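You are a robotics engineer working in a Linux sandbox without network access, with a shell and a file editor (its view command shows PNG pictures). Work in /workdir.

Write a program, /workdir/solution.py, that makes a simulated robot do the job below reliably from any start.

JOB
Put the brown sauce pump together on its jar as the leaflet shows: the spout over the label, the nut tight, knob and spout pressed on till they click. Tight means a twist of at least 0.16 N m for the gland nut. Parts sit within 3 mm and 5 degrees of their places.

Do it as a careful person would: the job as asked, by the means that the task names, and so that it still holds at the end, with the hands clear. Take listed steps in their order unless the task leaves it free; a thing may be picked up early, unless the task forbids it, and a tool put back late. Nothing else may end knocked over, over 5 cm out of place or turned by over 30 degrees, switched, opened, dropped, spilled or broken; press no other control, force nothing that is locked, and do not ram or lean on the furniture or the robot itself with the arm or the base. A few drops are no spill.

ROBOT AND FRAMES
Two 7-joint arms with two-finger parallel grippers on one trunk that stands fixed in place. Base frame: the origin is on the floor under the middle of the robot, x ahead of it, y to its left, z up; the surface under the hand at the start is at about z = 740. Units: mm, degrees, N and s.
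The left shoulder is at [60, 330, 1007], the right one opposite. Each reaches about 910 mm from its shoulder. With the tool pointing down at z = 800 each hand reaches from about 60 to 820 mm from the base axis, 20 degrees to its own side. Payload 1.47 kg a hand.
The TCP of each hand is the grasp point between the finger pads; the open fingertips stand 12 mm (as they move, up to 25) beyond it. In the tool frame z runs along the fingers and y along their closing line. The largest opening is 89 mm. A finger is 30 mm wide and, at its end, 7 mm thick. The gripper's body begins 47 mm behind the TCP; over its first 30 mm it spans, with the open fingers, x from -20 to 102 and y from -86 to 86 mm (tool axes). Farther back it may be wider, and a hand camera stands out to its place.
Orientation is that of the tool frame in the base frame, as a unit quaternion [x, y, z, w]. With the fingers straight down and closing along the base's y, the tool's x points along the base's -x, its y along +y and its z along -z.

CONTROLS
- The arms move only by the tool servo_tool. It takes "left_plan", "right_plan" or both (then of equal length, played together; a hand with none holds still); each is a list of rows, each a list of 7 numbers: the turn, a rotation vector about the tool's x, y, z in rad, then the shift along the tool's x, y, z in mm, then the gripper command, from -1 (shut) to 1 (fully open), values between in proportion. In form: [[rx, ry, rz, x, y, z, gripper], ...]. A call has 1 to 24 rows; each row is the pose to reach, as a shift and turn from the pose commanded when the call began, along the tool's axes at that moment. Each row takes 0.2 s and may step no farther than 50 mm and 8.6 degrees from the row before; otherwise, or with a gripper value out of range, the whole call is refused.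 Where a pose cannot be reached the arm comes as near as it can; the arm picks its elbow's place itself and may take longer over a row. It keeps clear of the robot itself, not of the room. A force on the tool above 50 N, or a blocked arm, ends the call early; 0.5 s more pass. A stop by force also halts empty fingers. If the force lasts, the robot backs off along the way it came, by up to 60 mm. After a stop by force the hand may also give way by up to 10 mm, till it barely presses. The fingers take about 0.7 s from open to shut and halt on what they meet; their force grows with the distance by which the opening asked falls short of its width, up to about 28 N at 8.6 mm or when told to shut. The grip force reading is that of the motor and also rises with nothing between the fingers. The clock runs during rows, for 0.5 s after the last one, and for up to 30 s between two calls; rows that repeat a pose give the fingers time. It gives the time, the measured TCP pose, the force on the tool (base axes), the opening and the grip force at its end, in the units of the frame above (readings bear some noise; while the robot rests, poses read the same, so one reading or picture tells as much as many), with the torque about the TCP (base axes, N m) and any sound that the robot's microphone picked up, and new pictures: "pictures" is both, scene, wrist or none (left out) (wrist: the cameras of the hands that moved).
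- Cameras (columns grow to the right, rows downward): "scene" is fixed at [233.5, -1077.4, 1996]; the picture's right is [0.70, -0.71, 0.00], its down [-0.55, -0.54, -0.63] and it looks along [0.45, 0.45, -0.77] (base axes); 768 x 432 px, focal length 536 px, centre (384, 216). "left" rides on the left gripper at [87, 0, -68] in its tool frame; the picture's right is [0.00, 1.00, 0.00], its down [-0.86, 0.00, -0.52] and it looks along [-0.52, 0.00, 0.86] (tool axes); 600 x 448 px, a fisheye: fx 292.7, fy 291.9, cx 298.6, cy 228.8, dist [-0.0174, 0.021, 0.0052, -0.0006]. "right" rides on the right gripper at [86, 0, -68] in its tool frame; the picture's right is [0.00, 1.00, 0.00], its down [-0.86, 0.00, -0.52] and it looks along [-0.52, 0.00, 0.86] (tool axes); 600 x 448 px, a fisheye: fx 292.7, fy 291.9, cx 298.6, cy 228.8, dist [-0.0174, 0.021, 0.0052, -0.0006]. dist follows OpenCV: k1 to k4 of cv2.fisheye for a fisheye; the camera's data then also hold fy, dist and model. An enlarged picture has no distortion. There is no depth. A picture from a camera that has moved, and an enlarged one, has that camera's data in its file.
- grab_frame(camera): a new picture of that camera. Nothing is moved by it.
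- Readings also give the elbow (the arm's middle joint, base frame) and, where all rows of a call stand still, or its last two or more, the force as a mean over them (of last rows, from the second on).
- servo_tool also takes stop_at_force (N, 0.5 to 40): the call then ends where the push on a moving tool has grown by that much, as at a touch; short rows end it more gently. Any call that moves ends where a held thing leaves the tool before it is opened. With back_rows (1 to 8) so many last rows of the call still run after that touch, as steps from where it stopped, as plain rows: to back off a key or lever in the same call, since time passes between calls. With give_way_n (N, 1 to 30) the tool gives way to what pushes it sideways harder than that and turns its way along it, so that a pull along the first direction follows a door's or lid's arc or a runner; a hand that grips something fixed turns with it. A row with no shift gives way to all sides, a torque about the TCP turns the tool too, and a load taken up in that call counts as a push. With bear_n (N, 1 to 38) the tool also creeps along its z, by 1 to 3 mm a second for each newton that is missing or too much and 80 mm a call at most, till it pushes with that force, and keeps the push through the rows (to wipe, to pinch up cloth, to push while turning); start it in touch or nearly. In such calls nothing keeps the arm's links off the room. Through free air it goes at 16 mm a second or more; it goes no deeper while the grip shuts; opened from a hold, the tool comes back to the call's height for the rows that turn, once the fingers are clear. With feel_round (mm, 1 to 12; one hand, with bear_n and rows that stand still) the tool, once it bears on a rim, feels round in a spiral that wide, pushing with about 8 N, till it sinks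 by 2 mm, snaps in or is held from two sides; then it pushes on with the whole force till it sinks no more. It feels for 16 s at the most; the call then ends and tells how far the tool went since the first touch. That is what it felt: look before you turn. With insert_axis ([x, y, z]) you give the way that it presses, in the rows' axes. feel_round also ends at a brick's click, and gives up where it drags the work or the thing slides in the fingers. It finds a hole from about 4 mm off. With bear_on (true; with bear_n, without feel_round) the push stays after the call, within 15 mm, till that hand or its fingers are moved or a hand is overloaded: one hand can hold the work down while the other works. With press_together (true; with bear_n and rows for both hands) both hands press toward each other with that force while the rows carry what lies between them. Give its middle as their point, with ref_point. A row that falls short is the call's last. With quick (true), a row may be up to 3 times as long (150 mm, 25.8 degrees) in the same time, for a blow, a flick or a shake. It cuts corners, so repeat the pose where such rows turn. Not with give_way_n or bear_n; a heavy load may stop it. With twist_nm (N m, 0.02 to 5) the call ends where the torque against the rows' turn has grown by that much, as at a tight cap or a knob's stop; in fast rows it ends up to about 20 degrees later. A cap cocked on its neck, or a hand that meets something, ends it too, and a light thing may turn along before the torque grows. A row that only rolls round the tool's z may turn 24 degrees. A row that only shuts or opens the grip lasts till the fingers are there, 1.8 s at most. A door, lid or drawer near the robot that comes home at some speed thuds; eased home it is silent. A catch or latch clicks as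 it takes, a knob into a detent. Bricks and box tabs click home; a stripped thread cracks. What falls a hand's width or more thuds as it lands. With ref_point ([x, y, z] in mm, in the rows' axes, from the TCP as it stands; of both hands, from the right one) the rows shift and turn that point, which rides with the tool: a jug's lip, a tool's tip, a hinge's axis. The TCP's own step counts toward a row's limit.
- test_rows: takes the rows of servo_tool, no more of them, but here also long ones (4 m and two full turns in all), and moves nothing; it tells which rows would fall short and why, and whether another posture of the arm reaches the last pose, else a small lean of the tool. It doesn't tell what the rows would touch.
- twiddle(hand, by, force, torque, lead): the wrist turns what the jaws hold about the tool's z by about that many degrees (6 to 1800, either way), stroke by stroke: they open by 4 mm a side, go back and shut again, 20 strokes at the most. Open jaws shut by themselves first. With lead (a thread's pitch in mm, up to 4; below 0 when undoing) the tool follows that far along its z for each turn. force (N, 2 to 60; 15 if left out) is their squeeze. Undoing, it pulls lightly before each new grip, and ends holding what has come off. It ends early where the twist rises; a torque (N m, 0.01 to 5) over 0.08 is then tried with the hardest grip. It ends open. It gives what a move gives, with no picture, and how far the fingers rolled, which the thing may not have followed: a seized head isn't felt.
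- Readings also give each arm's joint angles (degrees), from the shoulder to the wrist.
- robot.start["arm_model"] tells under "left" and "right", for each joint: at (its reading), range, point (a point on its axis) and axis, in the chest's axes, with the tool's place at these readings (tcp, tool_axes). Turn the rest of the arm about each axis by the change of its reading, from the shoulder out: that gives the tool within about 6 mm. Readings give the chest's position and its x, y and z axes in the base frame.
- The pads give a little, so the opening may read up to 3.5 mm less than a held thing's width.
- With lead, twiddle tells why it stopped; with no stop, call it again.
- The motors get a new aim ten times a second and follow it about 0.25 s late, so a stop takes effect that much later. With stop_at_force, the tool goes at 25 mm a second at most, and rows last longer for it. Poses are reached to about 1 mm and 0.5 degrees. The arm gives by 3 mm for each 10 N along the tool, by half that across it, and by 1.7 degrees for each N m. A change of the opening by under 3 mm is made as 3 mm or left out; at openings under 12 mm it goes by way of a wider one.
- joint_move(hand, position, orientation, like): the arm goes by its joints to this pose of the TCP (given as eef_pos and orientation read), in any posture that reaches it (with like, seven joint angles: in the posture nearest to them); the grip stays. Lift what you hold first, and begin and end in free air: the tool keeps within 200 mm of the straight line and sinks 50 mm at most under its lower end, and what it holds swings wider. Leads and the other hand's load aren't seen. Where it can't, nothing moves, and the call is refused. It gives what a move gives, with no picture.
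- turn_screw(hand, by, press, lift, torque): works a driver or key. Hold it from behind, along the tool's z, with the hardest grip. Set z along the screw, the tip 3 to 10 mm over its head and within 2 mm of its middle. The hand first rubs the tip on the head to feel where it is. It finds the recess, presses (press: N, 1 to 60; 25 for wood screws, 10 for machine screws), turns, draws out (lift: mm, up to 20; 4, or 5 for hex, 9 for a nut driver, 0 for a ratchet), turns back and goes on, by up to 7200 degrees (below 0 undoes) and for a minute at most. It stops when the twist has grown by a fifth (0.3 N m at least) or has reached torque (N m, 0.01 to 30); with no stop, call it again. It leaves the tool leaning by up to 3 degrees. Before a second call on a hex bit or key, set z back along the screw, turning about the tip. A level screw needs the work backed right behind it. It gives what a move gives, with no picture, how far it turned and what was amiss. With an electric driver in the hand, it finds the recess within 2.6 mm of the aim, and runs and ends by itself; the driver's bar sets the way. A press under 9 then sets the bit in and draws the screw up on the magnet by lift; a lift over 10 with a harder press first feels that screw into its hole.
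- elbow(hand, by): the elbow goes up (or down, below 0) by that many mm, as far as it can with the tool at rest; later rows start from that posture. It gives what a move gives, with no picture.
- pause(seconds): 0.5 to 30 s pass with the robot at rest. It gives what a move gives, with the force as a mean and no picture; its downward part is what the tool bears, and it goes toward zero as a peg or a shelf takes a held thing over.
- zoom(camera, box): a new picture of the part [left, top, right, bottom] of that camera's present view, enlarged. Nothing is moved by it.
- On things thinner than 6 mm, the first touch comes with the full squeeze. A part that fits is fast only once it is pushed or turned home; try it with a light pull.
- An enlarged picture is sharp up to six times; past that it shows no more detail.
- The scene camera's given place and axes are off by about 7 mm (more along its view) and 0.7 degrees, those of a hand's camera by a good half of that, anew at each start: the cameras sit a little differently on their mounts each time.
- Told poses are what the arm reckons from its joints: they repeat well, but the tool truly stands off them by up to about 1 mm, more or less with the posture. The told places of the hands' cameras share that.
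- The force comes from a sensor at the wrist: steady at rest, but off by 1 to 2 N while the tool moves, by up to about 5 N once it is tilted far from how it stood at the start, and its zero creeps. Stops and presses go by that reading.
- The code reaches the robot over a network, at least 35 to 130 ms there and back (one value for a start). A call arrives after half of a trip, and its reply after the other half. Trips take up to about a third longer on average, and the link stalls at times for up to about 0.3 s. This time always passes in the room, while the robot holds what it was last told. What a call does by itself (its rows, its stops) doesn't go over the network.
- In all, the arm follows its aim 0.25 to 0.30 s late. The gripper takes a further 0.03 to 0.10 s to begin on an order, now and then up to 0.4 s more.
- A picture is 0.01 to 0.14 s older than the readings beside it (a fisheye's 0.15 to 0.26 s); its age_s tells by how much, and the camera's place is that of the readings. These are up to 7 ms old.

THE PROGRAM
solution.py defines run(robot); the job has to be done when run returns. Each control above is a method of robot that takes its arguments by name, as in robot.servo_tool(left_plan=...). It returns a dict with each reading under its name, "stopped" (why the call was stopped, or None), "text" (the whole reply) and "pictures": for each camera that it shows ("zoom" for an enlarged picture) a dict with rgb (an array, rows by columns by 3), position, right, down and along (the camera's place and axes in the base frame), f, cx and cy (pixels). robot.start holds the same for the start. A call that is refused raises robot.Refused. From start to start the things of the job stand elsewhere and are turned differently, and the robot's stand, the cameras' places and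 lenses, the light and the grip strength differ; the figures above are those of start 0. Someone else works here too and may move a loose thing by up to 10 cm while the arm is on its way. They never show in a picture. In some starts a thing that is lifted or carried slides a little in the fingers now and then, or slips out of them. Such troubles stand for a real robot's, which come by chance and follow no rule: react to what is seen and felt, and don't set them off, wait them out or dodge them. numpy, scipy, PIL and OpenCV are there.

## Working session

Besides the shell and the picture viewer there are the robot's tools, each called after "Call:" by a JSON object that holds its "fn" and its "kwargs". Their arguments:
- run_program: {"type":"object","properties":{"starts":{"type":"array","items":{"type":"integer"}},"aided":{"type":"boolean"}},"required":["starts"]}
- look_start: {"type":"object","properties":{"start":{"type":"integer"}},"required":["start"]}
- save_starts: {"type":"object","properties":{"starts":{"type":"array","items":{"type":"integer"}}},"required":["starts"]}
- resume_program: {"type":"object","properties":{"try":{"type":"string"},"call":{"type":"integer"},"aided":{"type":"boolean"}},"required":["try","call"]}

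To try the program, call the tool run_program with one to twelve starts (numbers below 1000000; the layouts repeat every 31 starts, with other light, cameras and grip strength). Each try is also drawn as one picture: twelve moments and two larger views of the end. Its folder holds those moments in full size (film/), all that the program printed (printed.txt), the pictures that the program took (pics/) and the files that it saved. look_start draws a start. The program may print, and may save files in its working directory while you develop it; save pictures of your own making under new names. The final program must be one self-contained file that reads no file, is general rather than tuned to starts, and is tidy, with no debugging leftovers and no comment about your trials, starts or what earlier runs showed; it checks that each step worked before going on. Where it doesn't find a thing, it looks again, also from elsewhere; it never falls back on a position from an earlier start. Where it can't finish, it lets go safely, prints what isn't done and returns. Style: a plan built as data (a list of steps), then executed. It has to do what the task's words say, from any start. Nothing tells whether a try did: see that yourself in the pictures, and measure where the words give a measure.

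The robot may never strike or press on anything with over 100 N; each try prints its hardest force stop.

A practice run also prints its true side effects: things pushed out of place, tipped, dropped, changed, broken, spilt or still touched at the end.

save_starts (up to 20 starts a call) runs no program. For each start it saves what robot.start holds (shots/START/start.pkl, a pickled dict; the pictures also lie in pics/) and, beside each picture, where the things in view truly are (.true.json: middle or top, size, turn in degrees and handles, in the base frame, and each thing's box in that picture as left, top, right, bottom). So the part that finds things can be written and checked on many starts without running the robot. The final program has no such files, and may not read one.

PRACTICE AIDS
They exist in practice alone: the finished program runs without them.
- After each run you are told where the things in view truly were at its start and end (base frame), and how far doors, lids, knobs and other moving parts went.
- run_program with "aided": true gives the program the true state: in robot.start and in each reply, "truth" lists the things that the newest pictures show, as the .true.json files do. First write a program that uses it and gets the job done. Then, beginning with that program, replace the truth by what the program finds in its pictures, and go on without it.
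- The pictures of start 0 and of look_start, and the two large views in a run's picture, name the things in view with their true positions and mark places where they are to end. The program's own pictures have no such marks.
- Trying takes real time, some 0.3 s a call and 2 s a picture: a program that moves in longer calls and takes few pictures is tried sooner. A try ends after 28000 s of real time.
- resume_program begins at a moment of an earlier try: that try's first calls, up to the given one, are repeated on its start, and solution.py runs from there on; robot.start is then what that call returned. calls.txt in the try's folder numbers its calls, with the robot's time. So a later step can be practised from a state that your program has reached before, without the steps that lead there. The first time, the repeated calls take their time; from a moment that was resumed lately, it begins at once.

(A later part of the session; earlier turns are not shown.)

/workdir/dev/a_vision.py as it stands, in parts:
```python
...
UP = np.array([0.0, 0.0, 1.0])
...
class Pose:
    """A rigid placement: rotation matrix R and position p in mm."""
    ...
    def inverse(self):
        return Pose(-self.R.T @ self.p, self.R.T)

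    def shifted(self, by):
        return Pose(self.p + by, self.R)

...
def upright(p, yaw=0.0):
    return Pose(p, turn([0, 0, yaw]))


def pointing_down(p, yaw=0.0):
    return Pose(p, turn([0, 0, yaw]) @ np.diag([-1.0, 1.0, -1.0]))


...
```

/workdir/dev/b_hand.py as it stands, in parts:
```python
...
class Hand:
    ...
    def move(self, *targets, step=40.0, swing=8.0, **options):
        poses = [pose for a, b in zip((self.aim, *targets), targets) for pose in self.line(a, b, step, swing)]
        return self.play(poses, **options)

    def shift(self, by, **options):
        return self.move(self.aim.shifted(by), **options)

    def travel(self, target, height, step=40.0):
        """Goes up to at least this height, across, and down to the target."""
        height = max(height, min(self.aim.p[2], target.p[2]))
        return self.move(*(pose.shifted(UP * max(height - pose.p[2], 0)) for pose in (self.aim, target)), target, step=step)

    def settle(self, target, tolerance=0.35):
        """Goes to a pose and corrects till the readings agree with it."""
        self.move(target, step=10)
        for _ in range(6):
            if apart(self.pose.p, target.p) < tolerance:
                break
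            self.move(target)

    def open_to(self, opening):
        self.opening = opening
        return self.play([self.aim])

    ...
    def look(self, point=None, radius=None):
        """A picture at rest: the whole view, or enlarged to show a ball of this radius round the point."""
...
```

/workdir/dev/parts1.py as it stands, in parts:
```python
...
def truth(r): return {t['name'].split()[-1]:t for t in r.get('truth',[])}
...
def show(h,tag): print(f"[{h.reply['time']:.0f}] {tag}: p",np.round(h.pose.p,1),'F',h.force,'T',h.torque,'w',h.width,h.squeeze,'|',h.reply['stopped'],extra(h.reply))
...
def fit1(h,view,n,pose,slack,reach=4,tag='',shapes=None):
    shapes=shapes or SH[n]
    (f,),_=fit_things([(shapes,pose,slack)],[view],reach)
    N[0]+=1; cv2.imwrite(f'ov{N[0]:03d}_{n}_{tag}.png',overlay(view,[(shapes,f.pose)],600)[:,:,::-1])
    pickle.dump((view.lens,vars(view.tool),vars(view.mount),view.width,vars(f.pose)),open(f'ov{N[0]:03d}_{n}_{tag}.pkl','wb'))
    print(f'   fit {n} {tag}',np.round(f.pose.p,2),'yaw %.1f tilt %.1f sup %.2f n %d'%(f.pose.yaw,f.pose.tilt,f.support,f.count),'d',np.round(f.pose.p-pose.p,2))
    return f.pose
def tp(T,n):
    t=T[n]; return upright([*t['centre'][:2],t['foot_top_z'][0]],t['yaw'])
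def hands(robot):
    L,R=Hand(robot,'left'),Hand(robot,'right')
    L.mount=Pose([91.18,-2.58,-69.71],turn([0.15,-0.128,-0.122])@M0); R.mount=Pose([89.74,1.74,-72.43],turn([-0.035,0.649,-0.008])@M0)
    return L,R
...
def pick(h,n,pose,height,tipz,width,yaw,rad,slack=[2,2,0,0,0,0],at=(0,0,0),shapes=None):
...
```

View /workdir/pics/a.png

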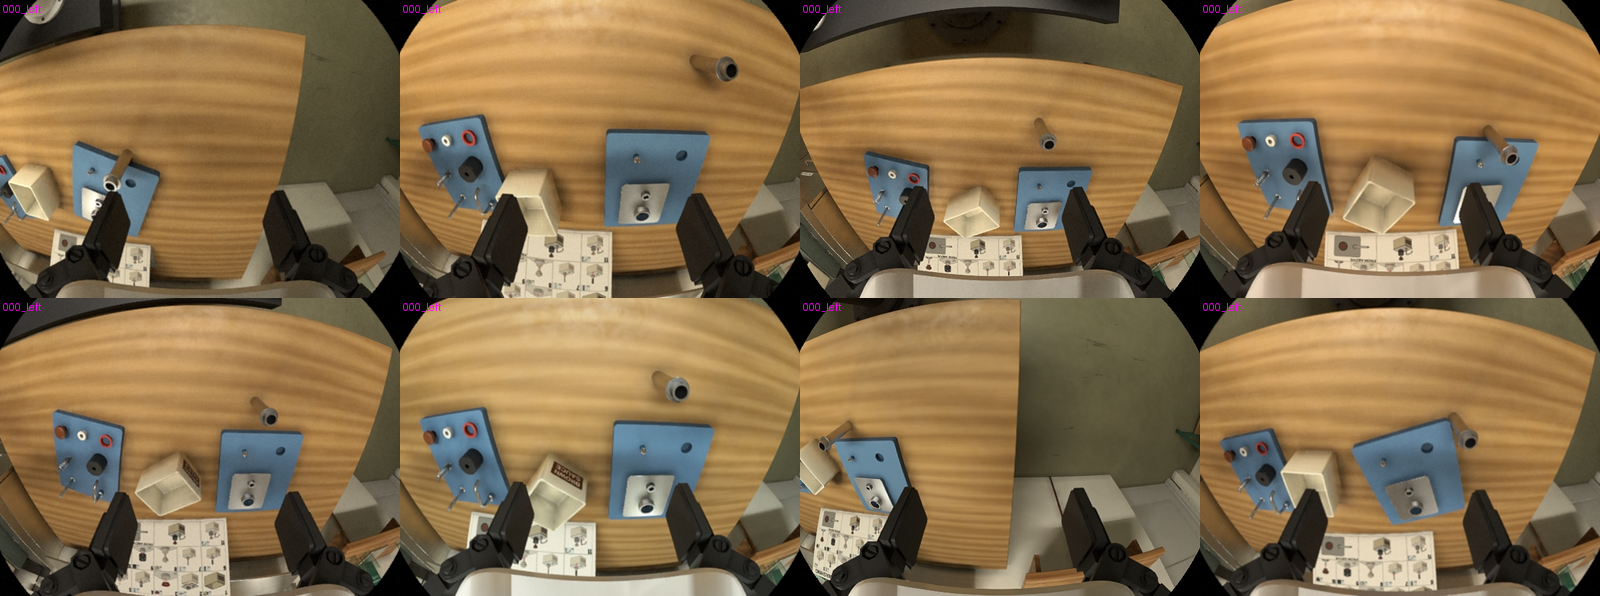

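```bash
cd /workdir; ls dev runs; cat dev/mk.sh; cat dev/a_vision.py
```

```text
dev:
a_vision.py
b_hand.py
c1.py
c2.py
dbg.py
e1.py
e2.py
e3.py
e4.py
e5.py
e6.py
lib0.py
lib1.py
mL.pkl
mR.pkl
mk.sh
mont.py
parts0.py
parts1.py
rect.py
t1.py
t2.py
v1.py
v2.py

runs:
002_start0
003_start0
004_start0
005_start0
006_start0
007_start0
008_start0
009_start0
#!/bin/bash
cd /workdir/dev; cat a_vision.py b_hand.py dbg.py parts1.py "$@" > ../solution.py; python3 -m py_compile ../solution.py
from collections import namedtuple

import cv2
import numpy as np
from scipy.optimize import least_squares
from scipy.spatial.transform import Rotation

UP = np.array([0.0, 0.0, 1.0])


# ---------------------------------------------------------------- geometry

class Pose:
    """A rigid placement: rotation matrix R and position p in mm."""

    def __init__(self, p=(0, 0, 0), R=None):
        self.p = np.array(p, float)
        self.R = np.eye(3) if R is None else np.array(R, float)

    def __mul__(self, other):
        return Pose(self(other.p), self.R @ other.R)

    def __call__(self, points):
        return np.asarray(points, float) @ self.R.T + self.p

    def inverse(self):
        return Pose(-self.R.T @ self.p, self.R.T)

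    def shifted(self, by):
        return Pose(self.p + by, self.R)

    def nudged(self, step):
        """Shifted by step[:3] and turned about its own origin by step[3:] degrees."""
        return Pose(self.p + step[:3], turn(step[3:]) @ self.R)

    @property
    def yaw(self):
        return np.degrees(np.arctan2(-self.R[0, 1], self.R[1, 1]))

    @property
    def tilt(self):
        return np.degrees(np.arccos(min(1.0, abs(self.R[2, 2]))))


def turn(degrees):
    return Rotation.from_rotvec(np.asarray(degrees, float), degrees=True).as_matrix()


def upright(p, yaw=0.0):
    return Pose(p, turn([0, 0, yaw]))


def pointing_down(p, yaw=0.0):
    return Pose(p, turn([0, 0, yaw]) @ np.diag([-1.0, 1.0, -1.0]))


def wrap(angle, period=360.0):
    return (angle + period / 2) % period - period / 2


def unit(v):
    return v / (np.linalg.norm(v, axis=-1, keepdims=True) + 1e-12)


def apart(a, b):
    """The level distance between two points."""
    return float(np.hypot(a[0] - b[0], a[1] - b[1]))


def fingertip(width):
    """How far the fingertips stand beyond the TCP: they swing on 55 mm links."""
    return np.sqrt(55.0 ** 2 - (width / 2 - 9.0) ** 2) - 29.5


# ---------------------------------------------------------------- shapes
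# A shape gives the points and directions of the edges that it shows to an eye.

class Turned:
    """A solid of revolution. Its (radius, height) profile runs from the foot up and over the top."""

    def __init__(self, *profile, at=(0, 0, 0), plain=()):
        self.profile = np.array(profile, float)
        self.at = np.array(at, float)
        self.plain = plain
        self.section = np.zeros((4 * int(self.profile[:, 1].max()) + 9, 4 * int(self.profile[:, 0].max()) + 9), np.uint8)
        cv2.fillPoly(self.section, [np.round(self.profile * 4 + [0, 2]).astype(np.int32)], 1)
        self.section = cv2.erode(self.section, np.ones((3, 3), np.uint8))

    def edges(self, eye, spacing):
        eye = eye - self.at
        sides = np.roll(self.profile, -1, 0) - self.profile
        normals = unit(sides[:, ::-1] * [1, -1])
        points, directions = [], []
        for i, (r, z) in enumerate(self.profile):
            if r > 0 and i not in self.plain:
                a = np.linspace(0, 2 * np.pi, max(12, int(2 * np.pi * r / spacing)), endpoint=False)
                radial = np.stack([np.cos(a), np.sin(a), 0 * a], 1)
                ring = r * radial + z * UP
                below, above = (((n[0] * radial + n[1] * UP) * (eye - ring)).sum(1) > 0 for n in normals[[i - 1, i]])
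                shown = (below != above) | (below & above & (normals[i - 1] @ normals[i] < 0.5))
                points.append(ring[shown])
                directions.append(np.cross(UP, radial[shown]))
            if abs(sides[i, 0]) < 0.01 and sides[i, 1] > 4 and np.hypot(*eye[:2]) > 2 * r > 0:
                heights = np.arange(z + 1, z + sides[i, 1] - 0.9, spacing)[:, None]
                for sign in (1, -1):
                    a = np.arctan2(eye[1], eye[0]) + sign * np.arccos(r / np.hypot(*eye[:2]))
                    points.append([r * np.cos(a), r * np.sin(a), 0] + heights * UP)
                    directions.append(0 * heights + UP)
        return np.vstack(points) + self.at, np.vstack(directions)

    def contains(self, points):
        q = points - self.at
        rows = np.clip(np.round(q[..., 2] * 4 + 2), 0, self.section.shape[0] - 1).astype(int)
        columns = np.clip(np.round(np.hypot(q[..., 0], q[..., 1]) * 4), 0, self.section.shape[1] - 1).astype(int)
        return self.section[rows, columns] > 0


class Block:
    """An upright box with round corners; with a wall's thickness, an open one."""

    def __init__(self, half_x, half_y, corner, foot, top, wall=0.0):
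        self.core = np.array([half_x - corner, half_y - corner, 0.0])
        self.corner, self.foot, self.top, self.wall = corner, foot, top, wall

    def edges(self, eye, spacing):
        bases, outward = [], []
        for along, across in (np.eye(3)[[0, 1]], np.eye(3)[[1, 0]]):
            steps = np.linspace(-1, 1, int(self.core @ along / spacing) + 2)[:, None] * self.core * along
            for sign in (1, -1):
                bases.append(steps + sign * self.core * across)
                outward.append(0 * steps + sign * across)
        a = np.radians([30, 60, 120, 150, 210, 240, 300, 330])
        outward.append(np.stack([np.cos(a), np.sin(a), 0 * a], 1))
        bases.append(np.sign(outward[-1]) * self.core)
        bases, outward = np.vstack(bases), np.vstack(outward)
        rim, directions = bases + self.corner * outward, np.cross(UP, outward)
        facing = (unit(eye - rim) * outward).sum(1) > 0.15
        points = [rim + self.top * UP, rim[facing] + self.foot * UP]
        if self.wall:
            points.append(rim - self.wall * outward + self.top * UP)
        return np.vstack(points), np.vstack([directions, directions[facing], directions][:len(points)])

    def outside(self, points):
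        """How far points lie outside the box, seen from above."""
        return np.linalg.norm(np.maximum(np.abs(points[..., :2]) - self.core[:2], 0), axis=-1) - self.corner

    def contains(self, points):
        return (self.outside(points) < -0.4) & (points[..., 2] > self.foot) & (points[..., 2] < self.top - 0.4)


class Pipe:
    """A round tube along a chain of points."""

    def __init__(self, radius, *path):
        self.radius, self.path = radius, np.array(path, float)

    def edges(self, eye, spacing):
        points, directions = [], []
        for a, b in zip(self.path, self.path[1:]):
            count = max(1, int(np.linalg.norm(b - a) / spacing))
            middles = a + (np.arange(count)[:, None] + 0.5) / count * (b - a)
            sideways = np.cross(unit(b - a), unit(eye - middles))
            clear = np.linalg.norm(sideways, axis=1) > 0.3
            for sign in (1, -1):
                points.append((middles + sign * self.radius * unit(sideways))[clear])
                directions.append((0 * middles + unit(b - a))[clear])
        return np.vstack(points), np.vstack(directions)

    def contains(self, points):
        inside = np.zeros(points.shape[:-1], bool)
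        for a, b in zip(self.path, self.path[1:]):
            t = np.clip((points - a) @ (b - a) / ((b - a) @ (b - a)), 0, 1)
            inside |= np.linalg.norm(points - a - t[..., None] * (b - a), axis=-1) < self.radius - 0.4
        return inside


class Sphere:
    def __init__(self, radius):
        self.radius = radius

    def edges(self, eye, spacing):
        centre = self.radius * UP
        sight = unit(eye - centre)
        u = unit(np.cross(sight, [0.0, 1.0, 0.2]))
        a = np.linspace(0, 2 * np.pi, 32, endpoint=False)[:, None]
        radial = np.cos(a) * u + np.sin(a) * np.cross(sight, u)
        return centre + self.radius * radial, np.cross(sight, radial)

    def contains(self, points):
        return np.zeros(points.shape[:-1], bool)


def hidden(shapes, points, eye):
    """Which of the points the shapes hide from the eye."""
    steps = np.cumsum(np.linspace(0.6, 4.0, 60))[:, None, None]
    sight = points + steps * unit(eye - points)
    return np.any([shape.contains(sight).any(0) for shape in shapes], 0)


# ---------------------------------------------------------------- pictures

class View:
    """A hand camera's picture, with the pose of the tool and of the camera on it."""

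    def __init__(self, picture, tool, mount, width):
        self.lens, self.tool, self.mount, self.width = picture, tool, mount, width
        self.rgb = picture["rgb"]
        smooth = cv2.GaussianBlur(np.sqrt(self.rgb.astype(np.float32) + 6), (0, 0), 1.1)
        self.slopes = [cv2.Sobel(smooth, cv2.CV_32F, dx, 1 - dx, scale=1 / 8) for dx in (1, 0)]
        self.grain = max(0.02, float(np.percentile(np.sqrt(sum(s ** 2 for s in self.slopes).sum(2)), 35)))

    @property
    def eye(self):
        return self.tool(self.mount.p)

    def pixels(self, points, mount=None):
        return project(self.lens, (self.tool * (mount or self.mount)).inverse()(points))

    def sample(self, image, pixels):
        flat = pixels.reshape(-1, 2).astype(np.float32)
        padded = np.resize(flat, (-(-len(flat) // 1000), 1000, 2))
        values = cv2.remap(image, padded, None, cv2.INTER_LINEAR)
        return values.reshape(padded.shape[0] * 1000, -1)[:len(flat)].reshape(*pixels.shape[:-1], -1)

    def contrast(self, pixels, normals):
        """The change of colour across and along edges, in units of the picture's grain."""
        du, dv = (self.sample(s, pixels) for s in self.slopes)
        nu, nv = normals[..., :1], normals[..., 1:]
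        return (np.linalg.norm(du * nu + dv * nv, axis=-1) / self.grain,
                np.linalg.norm(dv * nu - du * nv, axis=-1) / self.grain)

    def normals(self, points, directions):
        """The pixels of edge points, the edges' normals there, and the pixels per mm."""
        pixels = self.pixels(points)
        along = unit(self.pixels(points + 0.1 * directions) - pixels)
        across = unit(np.cross(directions, points - self.eye))
        normals = along[..., ::-1] * [1, -1]
        return pixels, normals, np.abs(((self.pixels(points + across) - pixels) * normals).sum(-1)) + 1e-6

    def sees(self, points):
        """Which points lie in the picture, and not behind the gripper."""
        pixels = self.pixels(points)
        size = np.array(self.rgb.shape[1::-1])
        clear = ((pixels > 4) & (pixels < size - 5)).all(-1)
        eye, ray = self.mount.p, self.tool.inverse()(points) - self.mount.p
        clear &= unit(ray) @ self.mount.R[:, 2] > 0.48
        tip = fingertip(self.width)
        for x in (15.5, 8.0, 0.0, -8.0, -15.5):
            t = (x - eye[0]) / np.minimum(ray[..., 0], -1e-6)
            y, z = np.abs(eye[1] + t * ray[..., 1]) - self.width / 2, eye[2] + t * ray[..., 2]
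            finger = (y > -0.6) & (((y < 8) & (z < tip + 0.8)) | ((y < 15) & (z < tip - 7)))
            clear &= ~((t < 1) & (finger | ((y > -3) & (z < tip - 36)) | (z < -38)))
        return clear


def project(lens, points):
    """The pixels of points that are given in the camera's frame."""
    if lens.get("model") == "fisheye":
        radius = np.hypot(points[..., 0], points[..., 1]) + 1e-9
        angle = np.arctan2(radius, points[..., 2])
        scale = angle * np.polyval([*lens["dist"][::-1], 1.0], angle ** 2) / radius
    else:
        scale = 1 / np.maximum(points[..., 2], 1e-3)
    focal = [lens["f"], lens.get("fy", lens["f"])]
    return points[..., :2] * scale[..., None] * focal + [lens["cx"] - 0.5, lens["cy"] - 0.5]


def shown_edges(shapes, pose, view, spacing, screens=()):
    """The edges of a thing that a view shows, in the thing's frame. Screens are (shapes, pose) in the way."""
    eye = pose.inverse()(view.eye)
    points, directions = (np.vstack(v) for v in zip(*(shape.edges(eye, spacing) for shape in shapes)))
    keep = view.sees(pose(points)) & ~hidden(shapes, points, eye)
    for screen, place in screens:
        keep &= ~hidden(screen, (place.inverse() * pose)(points), place.inverse()(view.eye))
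    return points[keep], directions[keep]


def match_edges(shapes, pose, view, reach, screens=()):
    """Pairs each edge point of a thing with the best edge of the picture within reach (mm)."""
    points, directions = shown_edges(shapes, pose, view, 1.5, screens)
    if not len(points):
        return points, np.zeros((0, 2)), np.zeros((0, 2)), np.zeros(0), np.zeros(0)
    pixels, normals, scale = view.normals(pose(points), directions @ pose.R.T)
    span = np.maximum(reach * scale, 1.8)[:, None]
    steps = np.linspace(-1, 1, 2 * int(span.max() * 1.5) + 3)
    across, along = view.contrast(pixels[:, None] + (span * steps)[..., None] * normals[:, None], normals[:, None])
    peak = np.zeros(across.shape, bool)
    peak[:, 1:-1] = (across[:, 1:-1] >= across[:, :-2]) & (across[:, 1:-1] > across[:, 2:])
    merit = np.where(peak & (across > 2.5) & (across > 1.8 * along), np.sqrt(across) * np.exp(-steps ** 2), 0)
    best, rows = np.clip(merit.argmax(1), 1, len(steps) - 2), np.arange(len(points))
    a, b, c = (across[rows, best + k] for k in (-1, 0, 1))
    offset = steps[best] + np.clip((a - c) / np.minimum(2 * (a - 2 * b + c), -1e-6), -1, 1) * (steps[1] - steps[0])
    weight = np.where(merit[rows, best] > 0, np.minimum(b / 8, 1.0), 0.0)
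    return points, pixels + span * offset[:, None] * normals, normals, scale, weight


Fit = namedtuple("Fit", "pose support count")


def fit_things(things, views, reach=3.0, mount_slack=None, screens=()):
    """Fits the edges of things, each (shapes, pose, slack), to the views; with mount_slack, the camera's mount too.

    A slack is the expected error of the six values of a pose; zero holds a value fixed.
    Gives a Fit for each thing (support is the share of its edges that were found) and the mount.
    """
    slack = np.array([thing[2] for thing in things] + [mount_slack or [0] * 6], float)
    origins = [thing[1] for thing in things] + [views[0].mount]
    free = slack > 0

    def placed(x):
        steps = np.zeros(slack.shape)
        steps[free] = x * slack[free]
        return [origin.nudged(step) for origin, step in zip(origins, steps)]

    def misses(poses, k, view, points, targets, normals, scale):
        return ((view.pixels(poses[k](points), poses[-1]) - targets) * normals).sum(1) / scale

    def residuals(x, matches, tolerance):
        poses = placed(x)
        terms = [x]
        for *match, weight in matches:
            miss = misses(poses, *match) / tolerance
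            terms.append(np.sqrt(weight) * miss / np.sqrt(1 + miss ** 2 / 2))
        return np.concatenate(terms)

    x = np.zeros(free.sum())
    while True:
        poses = placed(x)
        for view in views:
            view.mount = poses[-1]
        matches = [(k, view, *match_edges(thing[0], poses[k], view, max(reach, 0.7), screens))
                   for k, thing in enumerate(things) for view in views]
        if reach < 0.5:
            break
        if len(x):
            x = least_squares(residuals, x, args=(matches, max(reach / 3, 0.2)), xtol=1e-4, ftol=1e-4, max_nfev=12).x
        reach *= 0.65
    fits = []
    for k in range(len(things)):
        found = np.concatenate([(np.abs(misses(poses, *m[:-1])) < np.maximum(0.4, 0.7 / m[5])) & (m[6] > 0)
                                for m in matches if m[0] == k])
        fits.append(Fit(poses[k], found.mean() if len(found) else 0.0, len(found)))
    return fits, poses[-1]


def spot_outline(shapes, level, view, foot, centre, radius, yaws=(0.0,), count=4):
    """The likeliest upright poses near a centre, by the thing's edges at one level above its foot."""
    points, directions = (np.vstack(v) for v in zip(*(shape.edges(1e5 * UP, 0.5) for shape in shapes)))
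    at_level = np.abs(points[:, 2] - level) < 0.1
    points, directions = points[at_level], directions[at_level]
    extent = np.linalg.norm(points[:, :2], axis=1).max()
    cell = float(np.clip(extent / 40, 0.7, 2.0))
    pad = int(extent / cell) + 4
    steps = np.arange(-int(radius / cell) - pad, int(radius / cell) + pad + 1) * cell
    x, y = np.meshgrid(centre[0] + steps, centre[1] + steps)
    plane = np.stack([x, y, np.full(x.shape, foot + level)], -1)
    pixels = view.pixels(plane).astype(np.float32)
    shrink = np.linalg.norm(pixels[len(x) // 2, len(x) // 2] - pixels[len(x) // 2, len(x) // 2 + 1])
    picture = cv2.GaussianBlur(np.sqrt(view.rgb.astype(np.float32) + 6), (0, 0), max(0.4 * shrink, 0.4))
    flat = cv2.GaussianBlur(cv2.remap(picture, pixels, None, cv2.INTER_LINEAR), (0, 0), 0.8)
    visible = cv2.resize(view.sees(plane[::3, ::3]).astype(np.uint8), x.shape, interpolation=cv2.INTER_NEAREST)
    visible = cv2.erode(visible, np.ones((5, 5), np.uint8)).astype(np.float32)
    if not visible.any():
        return []
    gx, gy = (cv2.Sobel(flat, cv2.CV_32F, dx, 1 - dx) for dx in (1, 0))
    power = (gx * gx + gy * gy).sum(2)
    gain = visible / (power + max(40 * float(np.percentile(power[visible > 0], 40)), 2.0))
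    field = np.dstack([(gy * gy - gx * gx).sum(2) * gain, -2 * (gx * gy).sum(2) * gain])
    scores = []
    for yaw in yaws:
        columns, rows = (np.round(points @ turn([0, 0, yaw]).T / cell).astype(int) + pad).T[:2]
        double = 2 * (np.arctan2(directions[:, 1], directions[:, 0]) + np.radians(yaw))
        stencil = np.zeros((2 * pad + 1, 2 * pad + 1, 2), np.float32)
        stencil[rows, columns] = np.stack([np.cos(double), np.sin(double)], 1)
        drawn = np.linalg.norm(stencil, axis=2)
        seen = cv2.matchTemplate(visible, drawn, cv2.TM_CCORR)
        scores.append(cv2.matchTemplate(field, stencil, cv2.TM_CCORR) / np.maximum(seen, 0.8 * drawn.sum()))
    best, which = np.max(scores, 0), np.argmax(scores, 0)
    poses = []
    for _ in range(count):
        row, column = np.unravel_index(best.argmax(), best.shape)
        if best[row, column] < 0.15:
            break
        poses.append(upright([x[row + pad, column + pad], y[row + pad, column + pad], foot], yaws[which[row, column]]))
        poses[-1].score = best[row, column]
        cv2.circle(best, (int(column), int(row)), int(max(extent / 4, 4) / cell), -1, -1)
    return poses
```

```bash
cd /workdir; cat dev/b_hand.py; cat dev/dbg.py; cat dev/parts1.py; cat dev/e6.py
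```

```text
# ---------------------------------------------------------------- hands

class Hand:
    """One arm with its gripper and camera."""

    FULL_OPENING = 89.0
    GIVE = np.array([0.15, 0.15, 0.3])  # mm for each N, along the tool's axes

    def __init__(self, robot, name):
        self.robot, self.name = robot, name
        self.side = 1 if name == "left" else -1
        self.shoulder = np.array([60.0, 330.0 * self.side, 1007.0])
        self.easy_yaw = 30.0 * self.side
        self.lens = robot.start["pictures"][name]
        self.read(robot.start, 1.0)
        self.opening = self.FULL_OPENING if self.width > 85 else 0.0 if self.squeeze > 10 else self.width
        axes = np.stack([self.lens[k] for k in ("right", "down", "along")], 1)
        self.mount = self.pose.inverse() * Pose(self.lens["position"], Rotation.from_matrix(axes).as_matrix())

    def read(self, reply, trust):
        """Takes a reply's readings, and draws the reckoned commanded pose toward them by the share trust."""
        self.reply = reply
        self.pose = Pose(reply[self.name + "_eef_pos"], Rotation.from_quat(reply[self.name + "_orientation"]).as_matrix())
        self.force = np.array(reply[self.name + "_force"], float)
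        self.torque = np.array(reply[self.name + "_wrist_torque"], float)
        self.width, self.squeeze = reply[self.name + "_grip_width"], reply[self.name + "_grip_force"]
        unloaded = self.pose.p - self.pose.R @ (self.GIVE * (self.force @ self.pose.R))
        aim = getattr(self, "aim", self.pose)
        gap = np.r_[unloaded - aim.p, Rotation.from_matrix(self.pose.R @ aim.R.T).as_rotvec(degrees=True)]
        self.aim = aim.nudged(gap * (trust if np.abs(gap).max() < 2.5 else 1.0))
        return reply

    def yaw_of(self, pose):
        """A pose's yaw, counted through the range that this wrist turns in."""
        middle = 140.0 * self.side
        return middle + wrap(pose.yaw - middle)

    def reach_left(self, p):
        """How much farther out than p the hand could stand with its fingers down."""
        return 76.0 + np.sqrt(max(645.0 ** 2 - (p[2] + 247.0 - self.shoulder[2]) ** 2, 0.0)) - apart(p, self.shoulder)

    def play(self, poses, **options):
        """Sends poses as rows, with the present opening."""
        grip = float(np.clip(2 * self.opening / self.FULL_OPENING - 1, -1, 1))
        for first in range(0, len(poses), 24):
            steps = [self.aim.inverse() * pose for pose in poses[first:first + 24]]
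            rows = [[*Rotation.from_matrix(s.R).as_rotvec().tolist(), *s.p.tolist(), grip] for s in steps]
            reply = self.robot.servo_tool(**{self.name + "_plan": rows}, **options)
            self.aim = poses[first + len(rows) - 1]
            self.read(reply, 1.0 if reply["stopped"] or "bear_n" in options or "give_way_n" in options else 0.35)
            if reply["stopped"]:
                break
        return reply

    def line(self, start, end, step, swing=8.0):
        """The poses along a straight line, turning the way that the wrist's range allows."""
        spin = self.yaw_of(end) - self.yaw_of(start)
        lean = Rotation.from_matrix((turn([0, 0, spin]) @ start.R).T @ end.R).as_rotvec(degrees=True)
        count = int(max(np.linalg.norm(end.p - start.p) / step, (abs(spin) + np.linalg.norm(lean)) / swing)) + 1
        return [Pose(start.p + (end.p - start.p) * t, turn([0, 0, spin * t]) @ start.R @ turn(lean * t))
                for t in np.arange(1, count + 1) / count]

    def move(self, *targets, step=40.0, swing=8.0, **options):
        poses = [pose for a, b in zip((self.aim, *targets), targets) for pose in self.line(a, b, step, swing)]
        return self.play(poses, **options)

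    def shift(self, by, **options):
        return self.move(self.aim.shifted(by), **options)

    def travel(self, target, height, step=40.0):
        """Goes up to at least this height, across, and down to the target."""
        height = max(height, min(self.aim.p[2], target.p[2]))
        return self.move(*(pose.shifted(UP * max(height - pose.p[2], 0)) for pose in (self.aim, target)), target, step=step)

    def settle(self, target, tolerance=0.35):
        """Goes to a pose and corrects till the readings agree with it."""
        self.move(target, step=10)
        for _ in range(6):
            if apart(self.pose.p, target.p) < tolerance:
                break
            self.move(target)

    def open_to(self, opening):
        self.opening = opening
        return self.play([self.aim])

    def rest(self, seconds=0.5):
        return self.read(self.robot.pause(seconds=seconds), 0.0)

    def look(self, point=None, radius=None):
        """A picture at rest: the whole view, or enlarged to show a ball of this radius round the point."""
        self.rest()
        if point is None:
            picture = self.robot.grab_frame(camera=self.name)["pictures"][self.name]
        else:
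            seen = (self.pose * self.mount).inverse()(point)
            half = int(np.clip(radius * self.lens["f"] / np.linalg.norm(seen), 50, 150))
            size = np.array(self.lens["rgb"].shape[1::-1])
            u, v = np.clip(project(self.lens, seen), half, size - half).astype(int).tolist()
            picture = self.robot.zoom(camera=self.name, box=[u - half, v - half, u + half, v + half])["pictures"]["zoom"]
        return View(picture, self.pose, self.mount, self.width)
import pickle, glob, os
def load_view(f,mount):
    r=pickle.load(open(f,'rb')); pic=list(r['pictures'].values())[0]
    p,R=pic['tool']; return View(pic,Pose(p,R),mount,pic['width'])
def overlay(view,items,size=400,screens=(),crop=False):
    im=view.rgb.copy(); k=size/im.shape[1]; im=(255*(im/255.)**0.75).astype(np.uint8); o=np.zeros(2)
    if crop:
        sh,pose=items[0]; pts,_=shown_edges(sh,pose,view,1.5)
        if len(pts):
            u=view.pixels(pose(pts)); c=(u.min(0)+u.max(0))/2; h=(u.max(0)-u.min(0)).max()*0.6+6
            o=c-h; k=size/(2*h)
    im=cv2.warpAffine(im,np.array([[k,0,(0.5-o[0])*k-0.5],[0,k,(0.5-o[1])*k-0.5]]),(size,size if crop else int(im.shape[0]*k)),flags=cv2.INTER_CUBIC)
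    for sh,pose in items:
        pts,t,n,s,w=match_edges(sh,pose,view,0.7,screens)
        if not len(pts): continue
        u=view.pixels(pose(pts)); ok=(np.abs(((u-t)*n).sum(1)/s)<np.maximum(0.4,0.7/s))&(w>0)
        for q,g in zip((u+0.5-o)*k-0.5,ok):
            cv2.circle(im,(int(q[0]*16),int(q[1]*16)),14,(0,255,0) if g else (255,0,255),-1,cv2.LINE_AA,4)
    return im
def tile(name,ims,cols=4):
    h=max(i.shape[0] for i in ims); w=max(i.shape[1] for i in ims); rows=(len(ims)+cols-1)//cols
    M=np.zeros((rows*h,cols*w,3),np.uint8)
    for k,i in enumerate(ims): M[(k//cols)*h:(k//cols)*h+i.shape[0],(k%cols)*w:(k%cols)*w+i.shape[1]]=i
    cv2.imwrite(name,M[:,:,::-1])
SH={
'seal':[Turned((13.3,0),(15.5,0),(15.5,8),(18.6,8),(18.6,10.5),(13.3,10.5))],
'guide':[Turned((5.6,0),(9.1,0),(9.1,6.8),(12.9,6.8),(12.9,15.6),(5.6,15.6))],
'nut':[Turned((20,0),(25,0),(25,36),(24.7,40.3),(5.8,40.3),(5.8,36),(20,36))],
'knob':[Turned((5,0),(11,0),(11,12),(19,15),(19,23.8),(17,26),(10,27.5),(0,28),(0,15))],
'spring':[Turned((7.6,0),(9,0),(9,60),(7.6,60))],
'plunger':[Turned((0,0),(9.1,0),(9.1,13.8),(5,13.8),(5,99),(0,99))],
'barrel':[Turned((4,0),(11,0),(12.5,2),(12.5,101),(18.4,101),(18.4,103.8),(12.5,103.8),(12.5,115),(9.6,115),(9.6,4))],
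'ball':[Sphere(7)],
'lid':[Block(54.5,69.5,9,8.3,11),Turned((16.1,11),(19.8,11),(19.3,28),(16.1,28),at=(0,22,0)),Turned((6.1,11),(10.2,11),(10.2,23),(6.1,23),at=(0,-40,0))],
'jar':[Block(52.3,67.3,9,1,94,4.6)],
'board':[Block(110,140,9,0,20)],
}
import pickle
def truth(r): return {t['name'].split()[-1]:t for t in r.get('truth',[])}
def extra(r): return [l for l in r['text'].split('\n') if not l.startswith(('left_','right_','time','chest')) and 'joints allow' not in l]
def show(h,tag): print(f"[{h.reply['time']:.0f}] {tag}: p",np.round(h.pose.p,1),'F',h.force,'T',h.torque,'w',h.width,h.squeeze,'|',h.reply['stopped'],extra(h.reply))
N=[0]
def fit1(h,view,n,pose,slack,reach=4,tag='',shapes=None):
    shapes=shapes or SH[n]
    (f,),_=fit_things([(shapes,pose,slack)],[view],reach)
    N[0]+=1; cv2.imwrite(f'ov{N[0]:03d}_{n}_{tag}.png',overlay(view,[(shapes,f.pose)],600)[:,:,::-1])
    pickle.dump((view.lens,vars(view.tool),vars(view.mount),view.width,vars(f.pose)),open(f'ov{N[0]:03d}_{n}_{tag}.pkl','wb'))
    print(f'   fit {n} {tag}',np.round(f.pose.p,2),'yaw %.1f tilt %.1f sup %.2f n %d'%(f.pose.yaw,f.pose.tilt,f.support,f.count),'d',np.round(f.pose.p-pose.p,2))
    return f.pose
def tp(T,n):
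    t=T[n]; return upright([*t['centre'][:2],t['foot_top_z'][0]],t['yaw'])
def hands(robot):
    L,R=Hand(robot,'left'),Hand(robot,'right')
    L.mount=Pose([91.18,-2.58,-69.71],turn([0.15,-0.128,-0.122])@M0); R.mount=Pose([89.74,1.74,-72.43],turn([-0.035,0.649,-0.008])@M0)
    return L,R
M0=Rotation.from_matrix(np.array([[0,-0.8563,-0.5165],[1,0,0],[0,-0.5165,0.8563]])).as_matrix()
def pick(h,n,pose,height,tipz,width,yaw,rad,slack=[2,2,0,0,0,0],at=(0,0,0),shapes=None):
    c=pose(at); top=pose.p[2]+height
    h.opening=width+16
    h.travel(pointing_down([c[0],c[1],top+75],yaw)*Pose([-20,0,0]),960)
    pose=fit1(h,h.look(c+UP*height/2,rad),n,pose,slack,tag='pick',shapes=shapes); c=pose(at)
    g=pointing_down(c+UP*(tipz+fingertip(width)),yaw)
    h.move(pointing_down([c[0],c[1],top+35],yaw)); h.move(g.shifted(UP*4),step=15); h.settle(g); h.open_to(0); show(h,'grip '+n)
    hold=h.pose.inverse()*pose
    h.shift(UP*40,step=10); h.move(Pose([*h.aim.p[:2],max(960,h.aim.p[2])],h.aim.R)); show(h,'lifted')
    return hold
def inhand(h,n,hold,height,rad,slack=[1,1,1,1,1,0]):
    p=h.pose*hold; v=h.look(p([0,0,height/2]),rad); p=fit1(h,v,n,h.pose*hold,slack,2.5,'held'); return h.pose.inverse()*p
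def run(robot):
    L,R=hands(robot); T=truth(robot.start)
    R.travel(pointing_down([400,-330,1000],-30),1000)
    jar=tp(T,'jar'); L.opening=30
    L.travel(pointing_down(jar.p+UP*230,45)*Pose([-20,0,0]),960)
    jar=fit1(L,L.look(jar.p+UP*90,100),'jar',jar,[2,2,0,0,0,1])
    g=pointing_down(jar([-50,0,95]),225)
    L.move(g.shifted(UP*60)); L.move(g,step=15); L.open_to(0); hold=L.pose.inverse()*jar
    L.shift(UP*8,step=3); L.move((upright([350,100,748],135)*hold.inverse()),step=20);  L.move((upright([350,60,748],-90)*hold.inverse()),step=20); show(L,'jar')
    L.shift(-UP*8,step=3); L.open_to(30); L.shift(UP*100)
    lid=tp(T,'lid')
    hold=pick(L,'lid',lid,28,14,40,lid.yaw+180,90,[2,2,0,0,0,1],at=(0,22,0))
    v=L.look(); p=fit1(L,v,'lid',L.pose*hold,[1,1,1,1,1,1],2.5,'held'); hold=L.pose.inverse()*p
    L.travel(pointing_down([372,190,960],90),960)
    jar=fit1(L,L.look(),'jar',upright([350,60,740],-90),[3,3,0,0,0,2],6)
    goal=jar*Pose([0,0,87])*hold.inverse()
    L.move(goal.shifted(UP*60)); L.settle(goal.shifted(UP*11)); show(L,'over')
    L.move(goal.shifted(-UP*3),step=2,stop_at_force=6); show(L,'lid down'); print('goal',goal.p)
    L.open_to(56); L.shift(UP*100)
    lid=fit1(L,L.look(jar.p+UP*100,100),'lid',jar*Pose([0,0,87]),[2,2,1,1,1,1])
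    L.travel(pointing_down([400,330,1000],30),1000)
    hold=pick(R,'seal',tp(T,'seal'),10.5,6,17,-30,35)
    R.look((R.pose*hold).p,35)
    neck=lid([0,22,28])
    R.travel(pointing_down(neck+UP*70,-30)*Pose([-35,0,0]),960)
    lid=fit1(R,R.look(neck,60),'lid',lid,[2,2,0,0,0,1],tag='R'); neck=lid([0,22,28])
    goal=upright(neck-UP*8,(R.pose*hold).yaw)*hold.inverse()
    R.move(goal.shifted(UP*25)); R.settle(goal.shifted(UP*10)); show(R,'over')
    R.move(goal.shifted(UP*2),step=1,stop_at_force=3); show(R,'seal down'); print('goal',goal.p)
    R.look(neck,35)
    for w in (22,28,34,45): R.open_to(w); show(R,'open')
    R.look(neck,35)
    R.shift(UP*50); v=R.look(neck,35); fit1(R,v,'seal',upright(neck-UP*8),[1,1,2,2,2,0])
    print(truth(robot.grab_frame(camera='right'))['seal'])
```

```bash
cd /workdir; cat > dev/e7.py <<'EOF'
def tr(robot,*names):
    T=truth(robot.grab_frame(camera='scene'))
    for n in names:
        t=T.get(n); print('   TRUE',n,{k:v for k,v in t.items() if k not in('name','box','handles')} if t else None)
    return T
def run(robot):
    L,R=hands(robot); T=truth(robot.start)
    R.travel(pointing_down([400,-330,1000],-30),1000)
    jar=tp(T,'jar'); L.opening=30
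    L.travel(pointing_down(jar.p+UP*230,45)*Pose([-20,0,0]),960)
    jar=fit1(L,L.look(jar.p+UP*90,100),'jar',jar,[2,2,0,0,0,1],2.2)
    g=pointing_down(jar([-50,0,95]),225)
    L.move(g.shifted(UP*60)); L.move(g,step=15); L.open_to(0); hold=L.pose.inverse()*jar
    L.shift(UP*12,step=3); L.move((upright([380,100,752],135)*hold.inverse()),step=20);  L.move((upright([380,40,752],-120)*hold.inverse()),step=20); show(L,'jar')
    L.shift(-UP*12,step=3); L.open_to(30); L.shift(UP*100)
    lid=tp(T,'lid')
    hold=pick(L,'lid',lid,28,14,40,lid.yaw+180,90,[2,2,0,0,0,1],at=(0,22,0))
    v=L.look(); p=fit1(L,v,'lid',L.pose*hold,[1,1,1,1,1,1],2.5,'held'); hold=L.pose.inverse()*p
    L.travel(pointing_down([402,170,960],90),960)
    jar=tp(tr(robot,'jar'),'jar')
    jar=fit1(L,L.look(),'jar',jar,[3,3,0,0,0,2],2.2)
    goal=jar*Pose([0,0,87])*hold.inverse()
    L.move(goal.shifted(UP*60)); L.settle(goal.shifted(UP*11)); show(L,'over')
    L.move(goal.shifted(-UP*3),step=2,stop_at_force=6); show(L,'lid down'); print('goal',goal.p)
    L.open_to(56); L.shift(UP*100)
    lid=fit1(L,L.look(jar.p+UP*100,100),'lid',jar*Pose([0,0,87]),[2,2,1,1,1,1],2.2)
    tr(robot,'jar','lid')
    L.travel(pointing_down([400,330,1000],30),1000)
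    seal=tp(T,'seal'); R.opening=54
    R.travel(pointing_down(seal.p+UP*85,-30)*Pose([-20,0,0]),960)
    seal=fit1(R,R.look(seal.p+UP*5,35),'seal',seal,[2,2,0,0,0,0])
    g=pointing_down([*seal.p[:2],792],-30); R.move(g.shifted(UP*30)); R.settle(g); R.open_to(0); show(R,'seal'); hold=R.pose.inverse()*seal
    R.shift(UP*40,step=10); R.look((R.pose*hold).p,35)
    neck=lid([0,22,28])
    R.travel(pointing_down(neck+UP*70,-30)*Pose([-35,0,0]),960)
    lid=fit1(R,R.look(neck,60),'lid',lid,[2,2,0,0,0,1],tag='R'); neck=lid([0,22,28])
    goal=upright(neck-UP*8,(R.pose*hold).yaw)*hold.inverse()
    R.move(goal.shifted(UP*25)); R.settle(goal.shifted(UP*10)); show(R,'over'); tr(robot,'seal')
    R.move(goal.shifted(UP*2),step=1,stop_at_force=3); show(R,'seal down'); print('goal',goal.p); tr(robot,'seal')
    R.look(neck,35)
    for w in (22,28,34,45): R.open_to(w); show(R,'open'); tr(robot,'seal')
    R.look(neck,35)
    R.shift(UP*50); v=R.look(neck,35); fit1(R,v,'seal',upright(neck-UP*8),[1,1,2,2,2,0])
    tr(robot,'seal','lid')
EOF
dev/mk.sh e7.py
```

```text
(no output)
```

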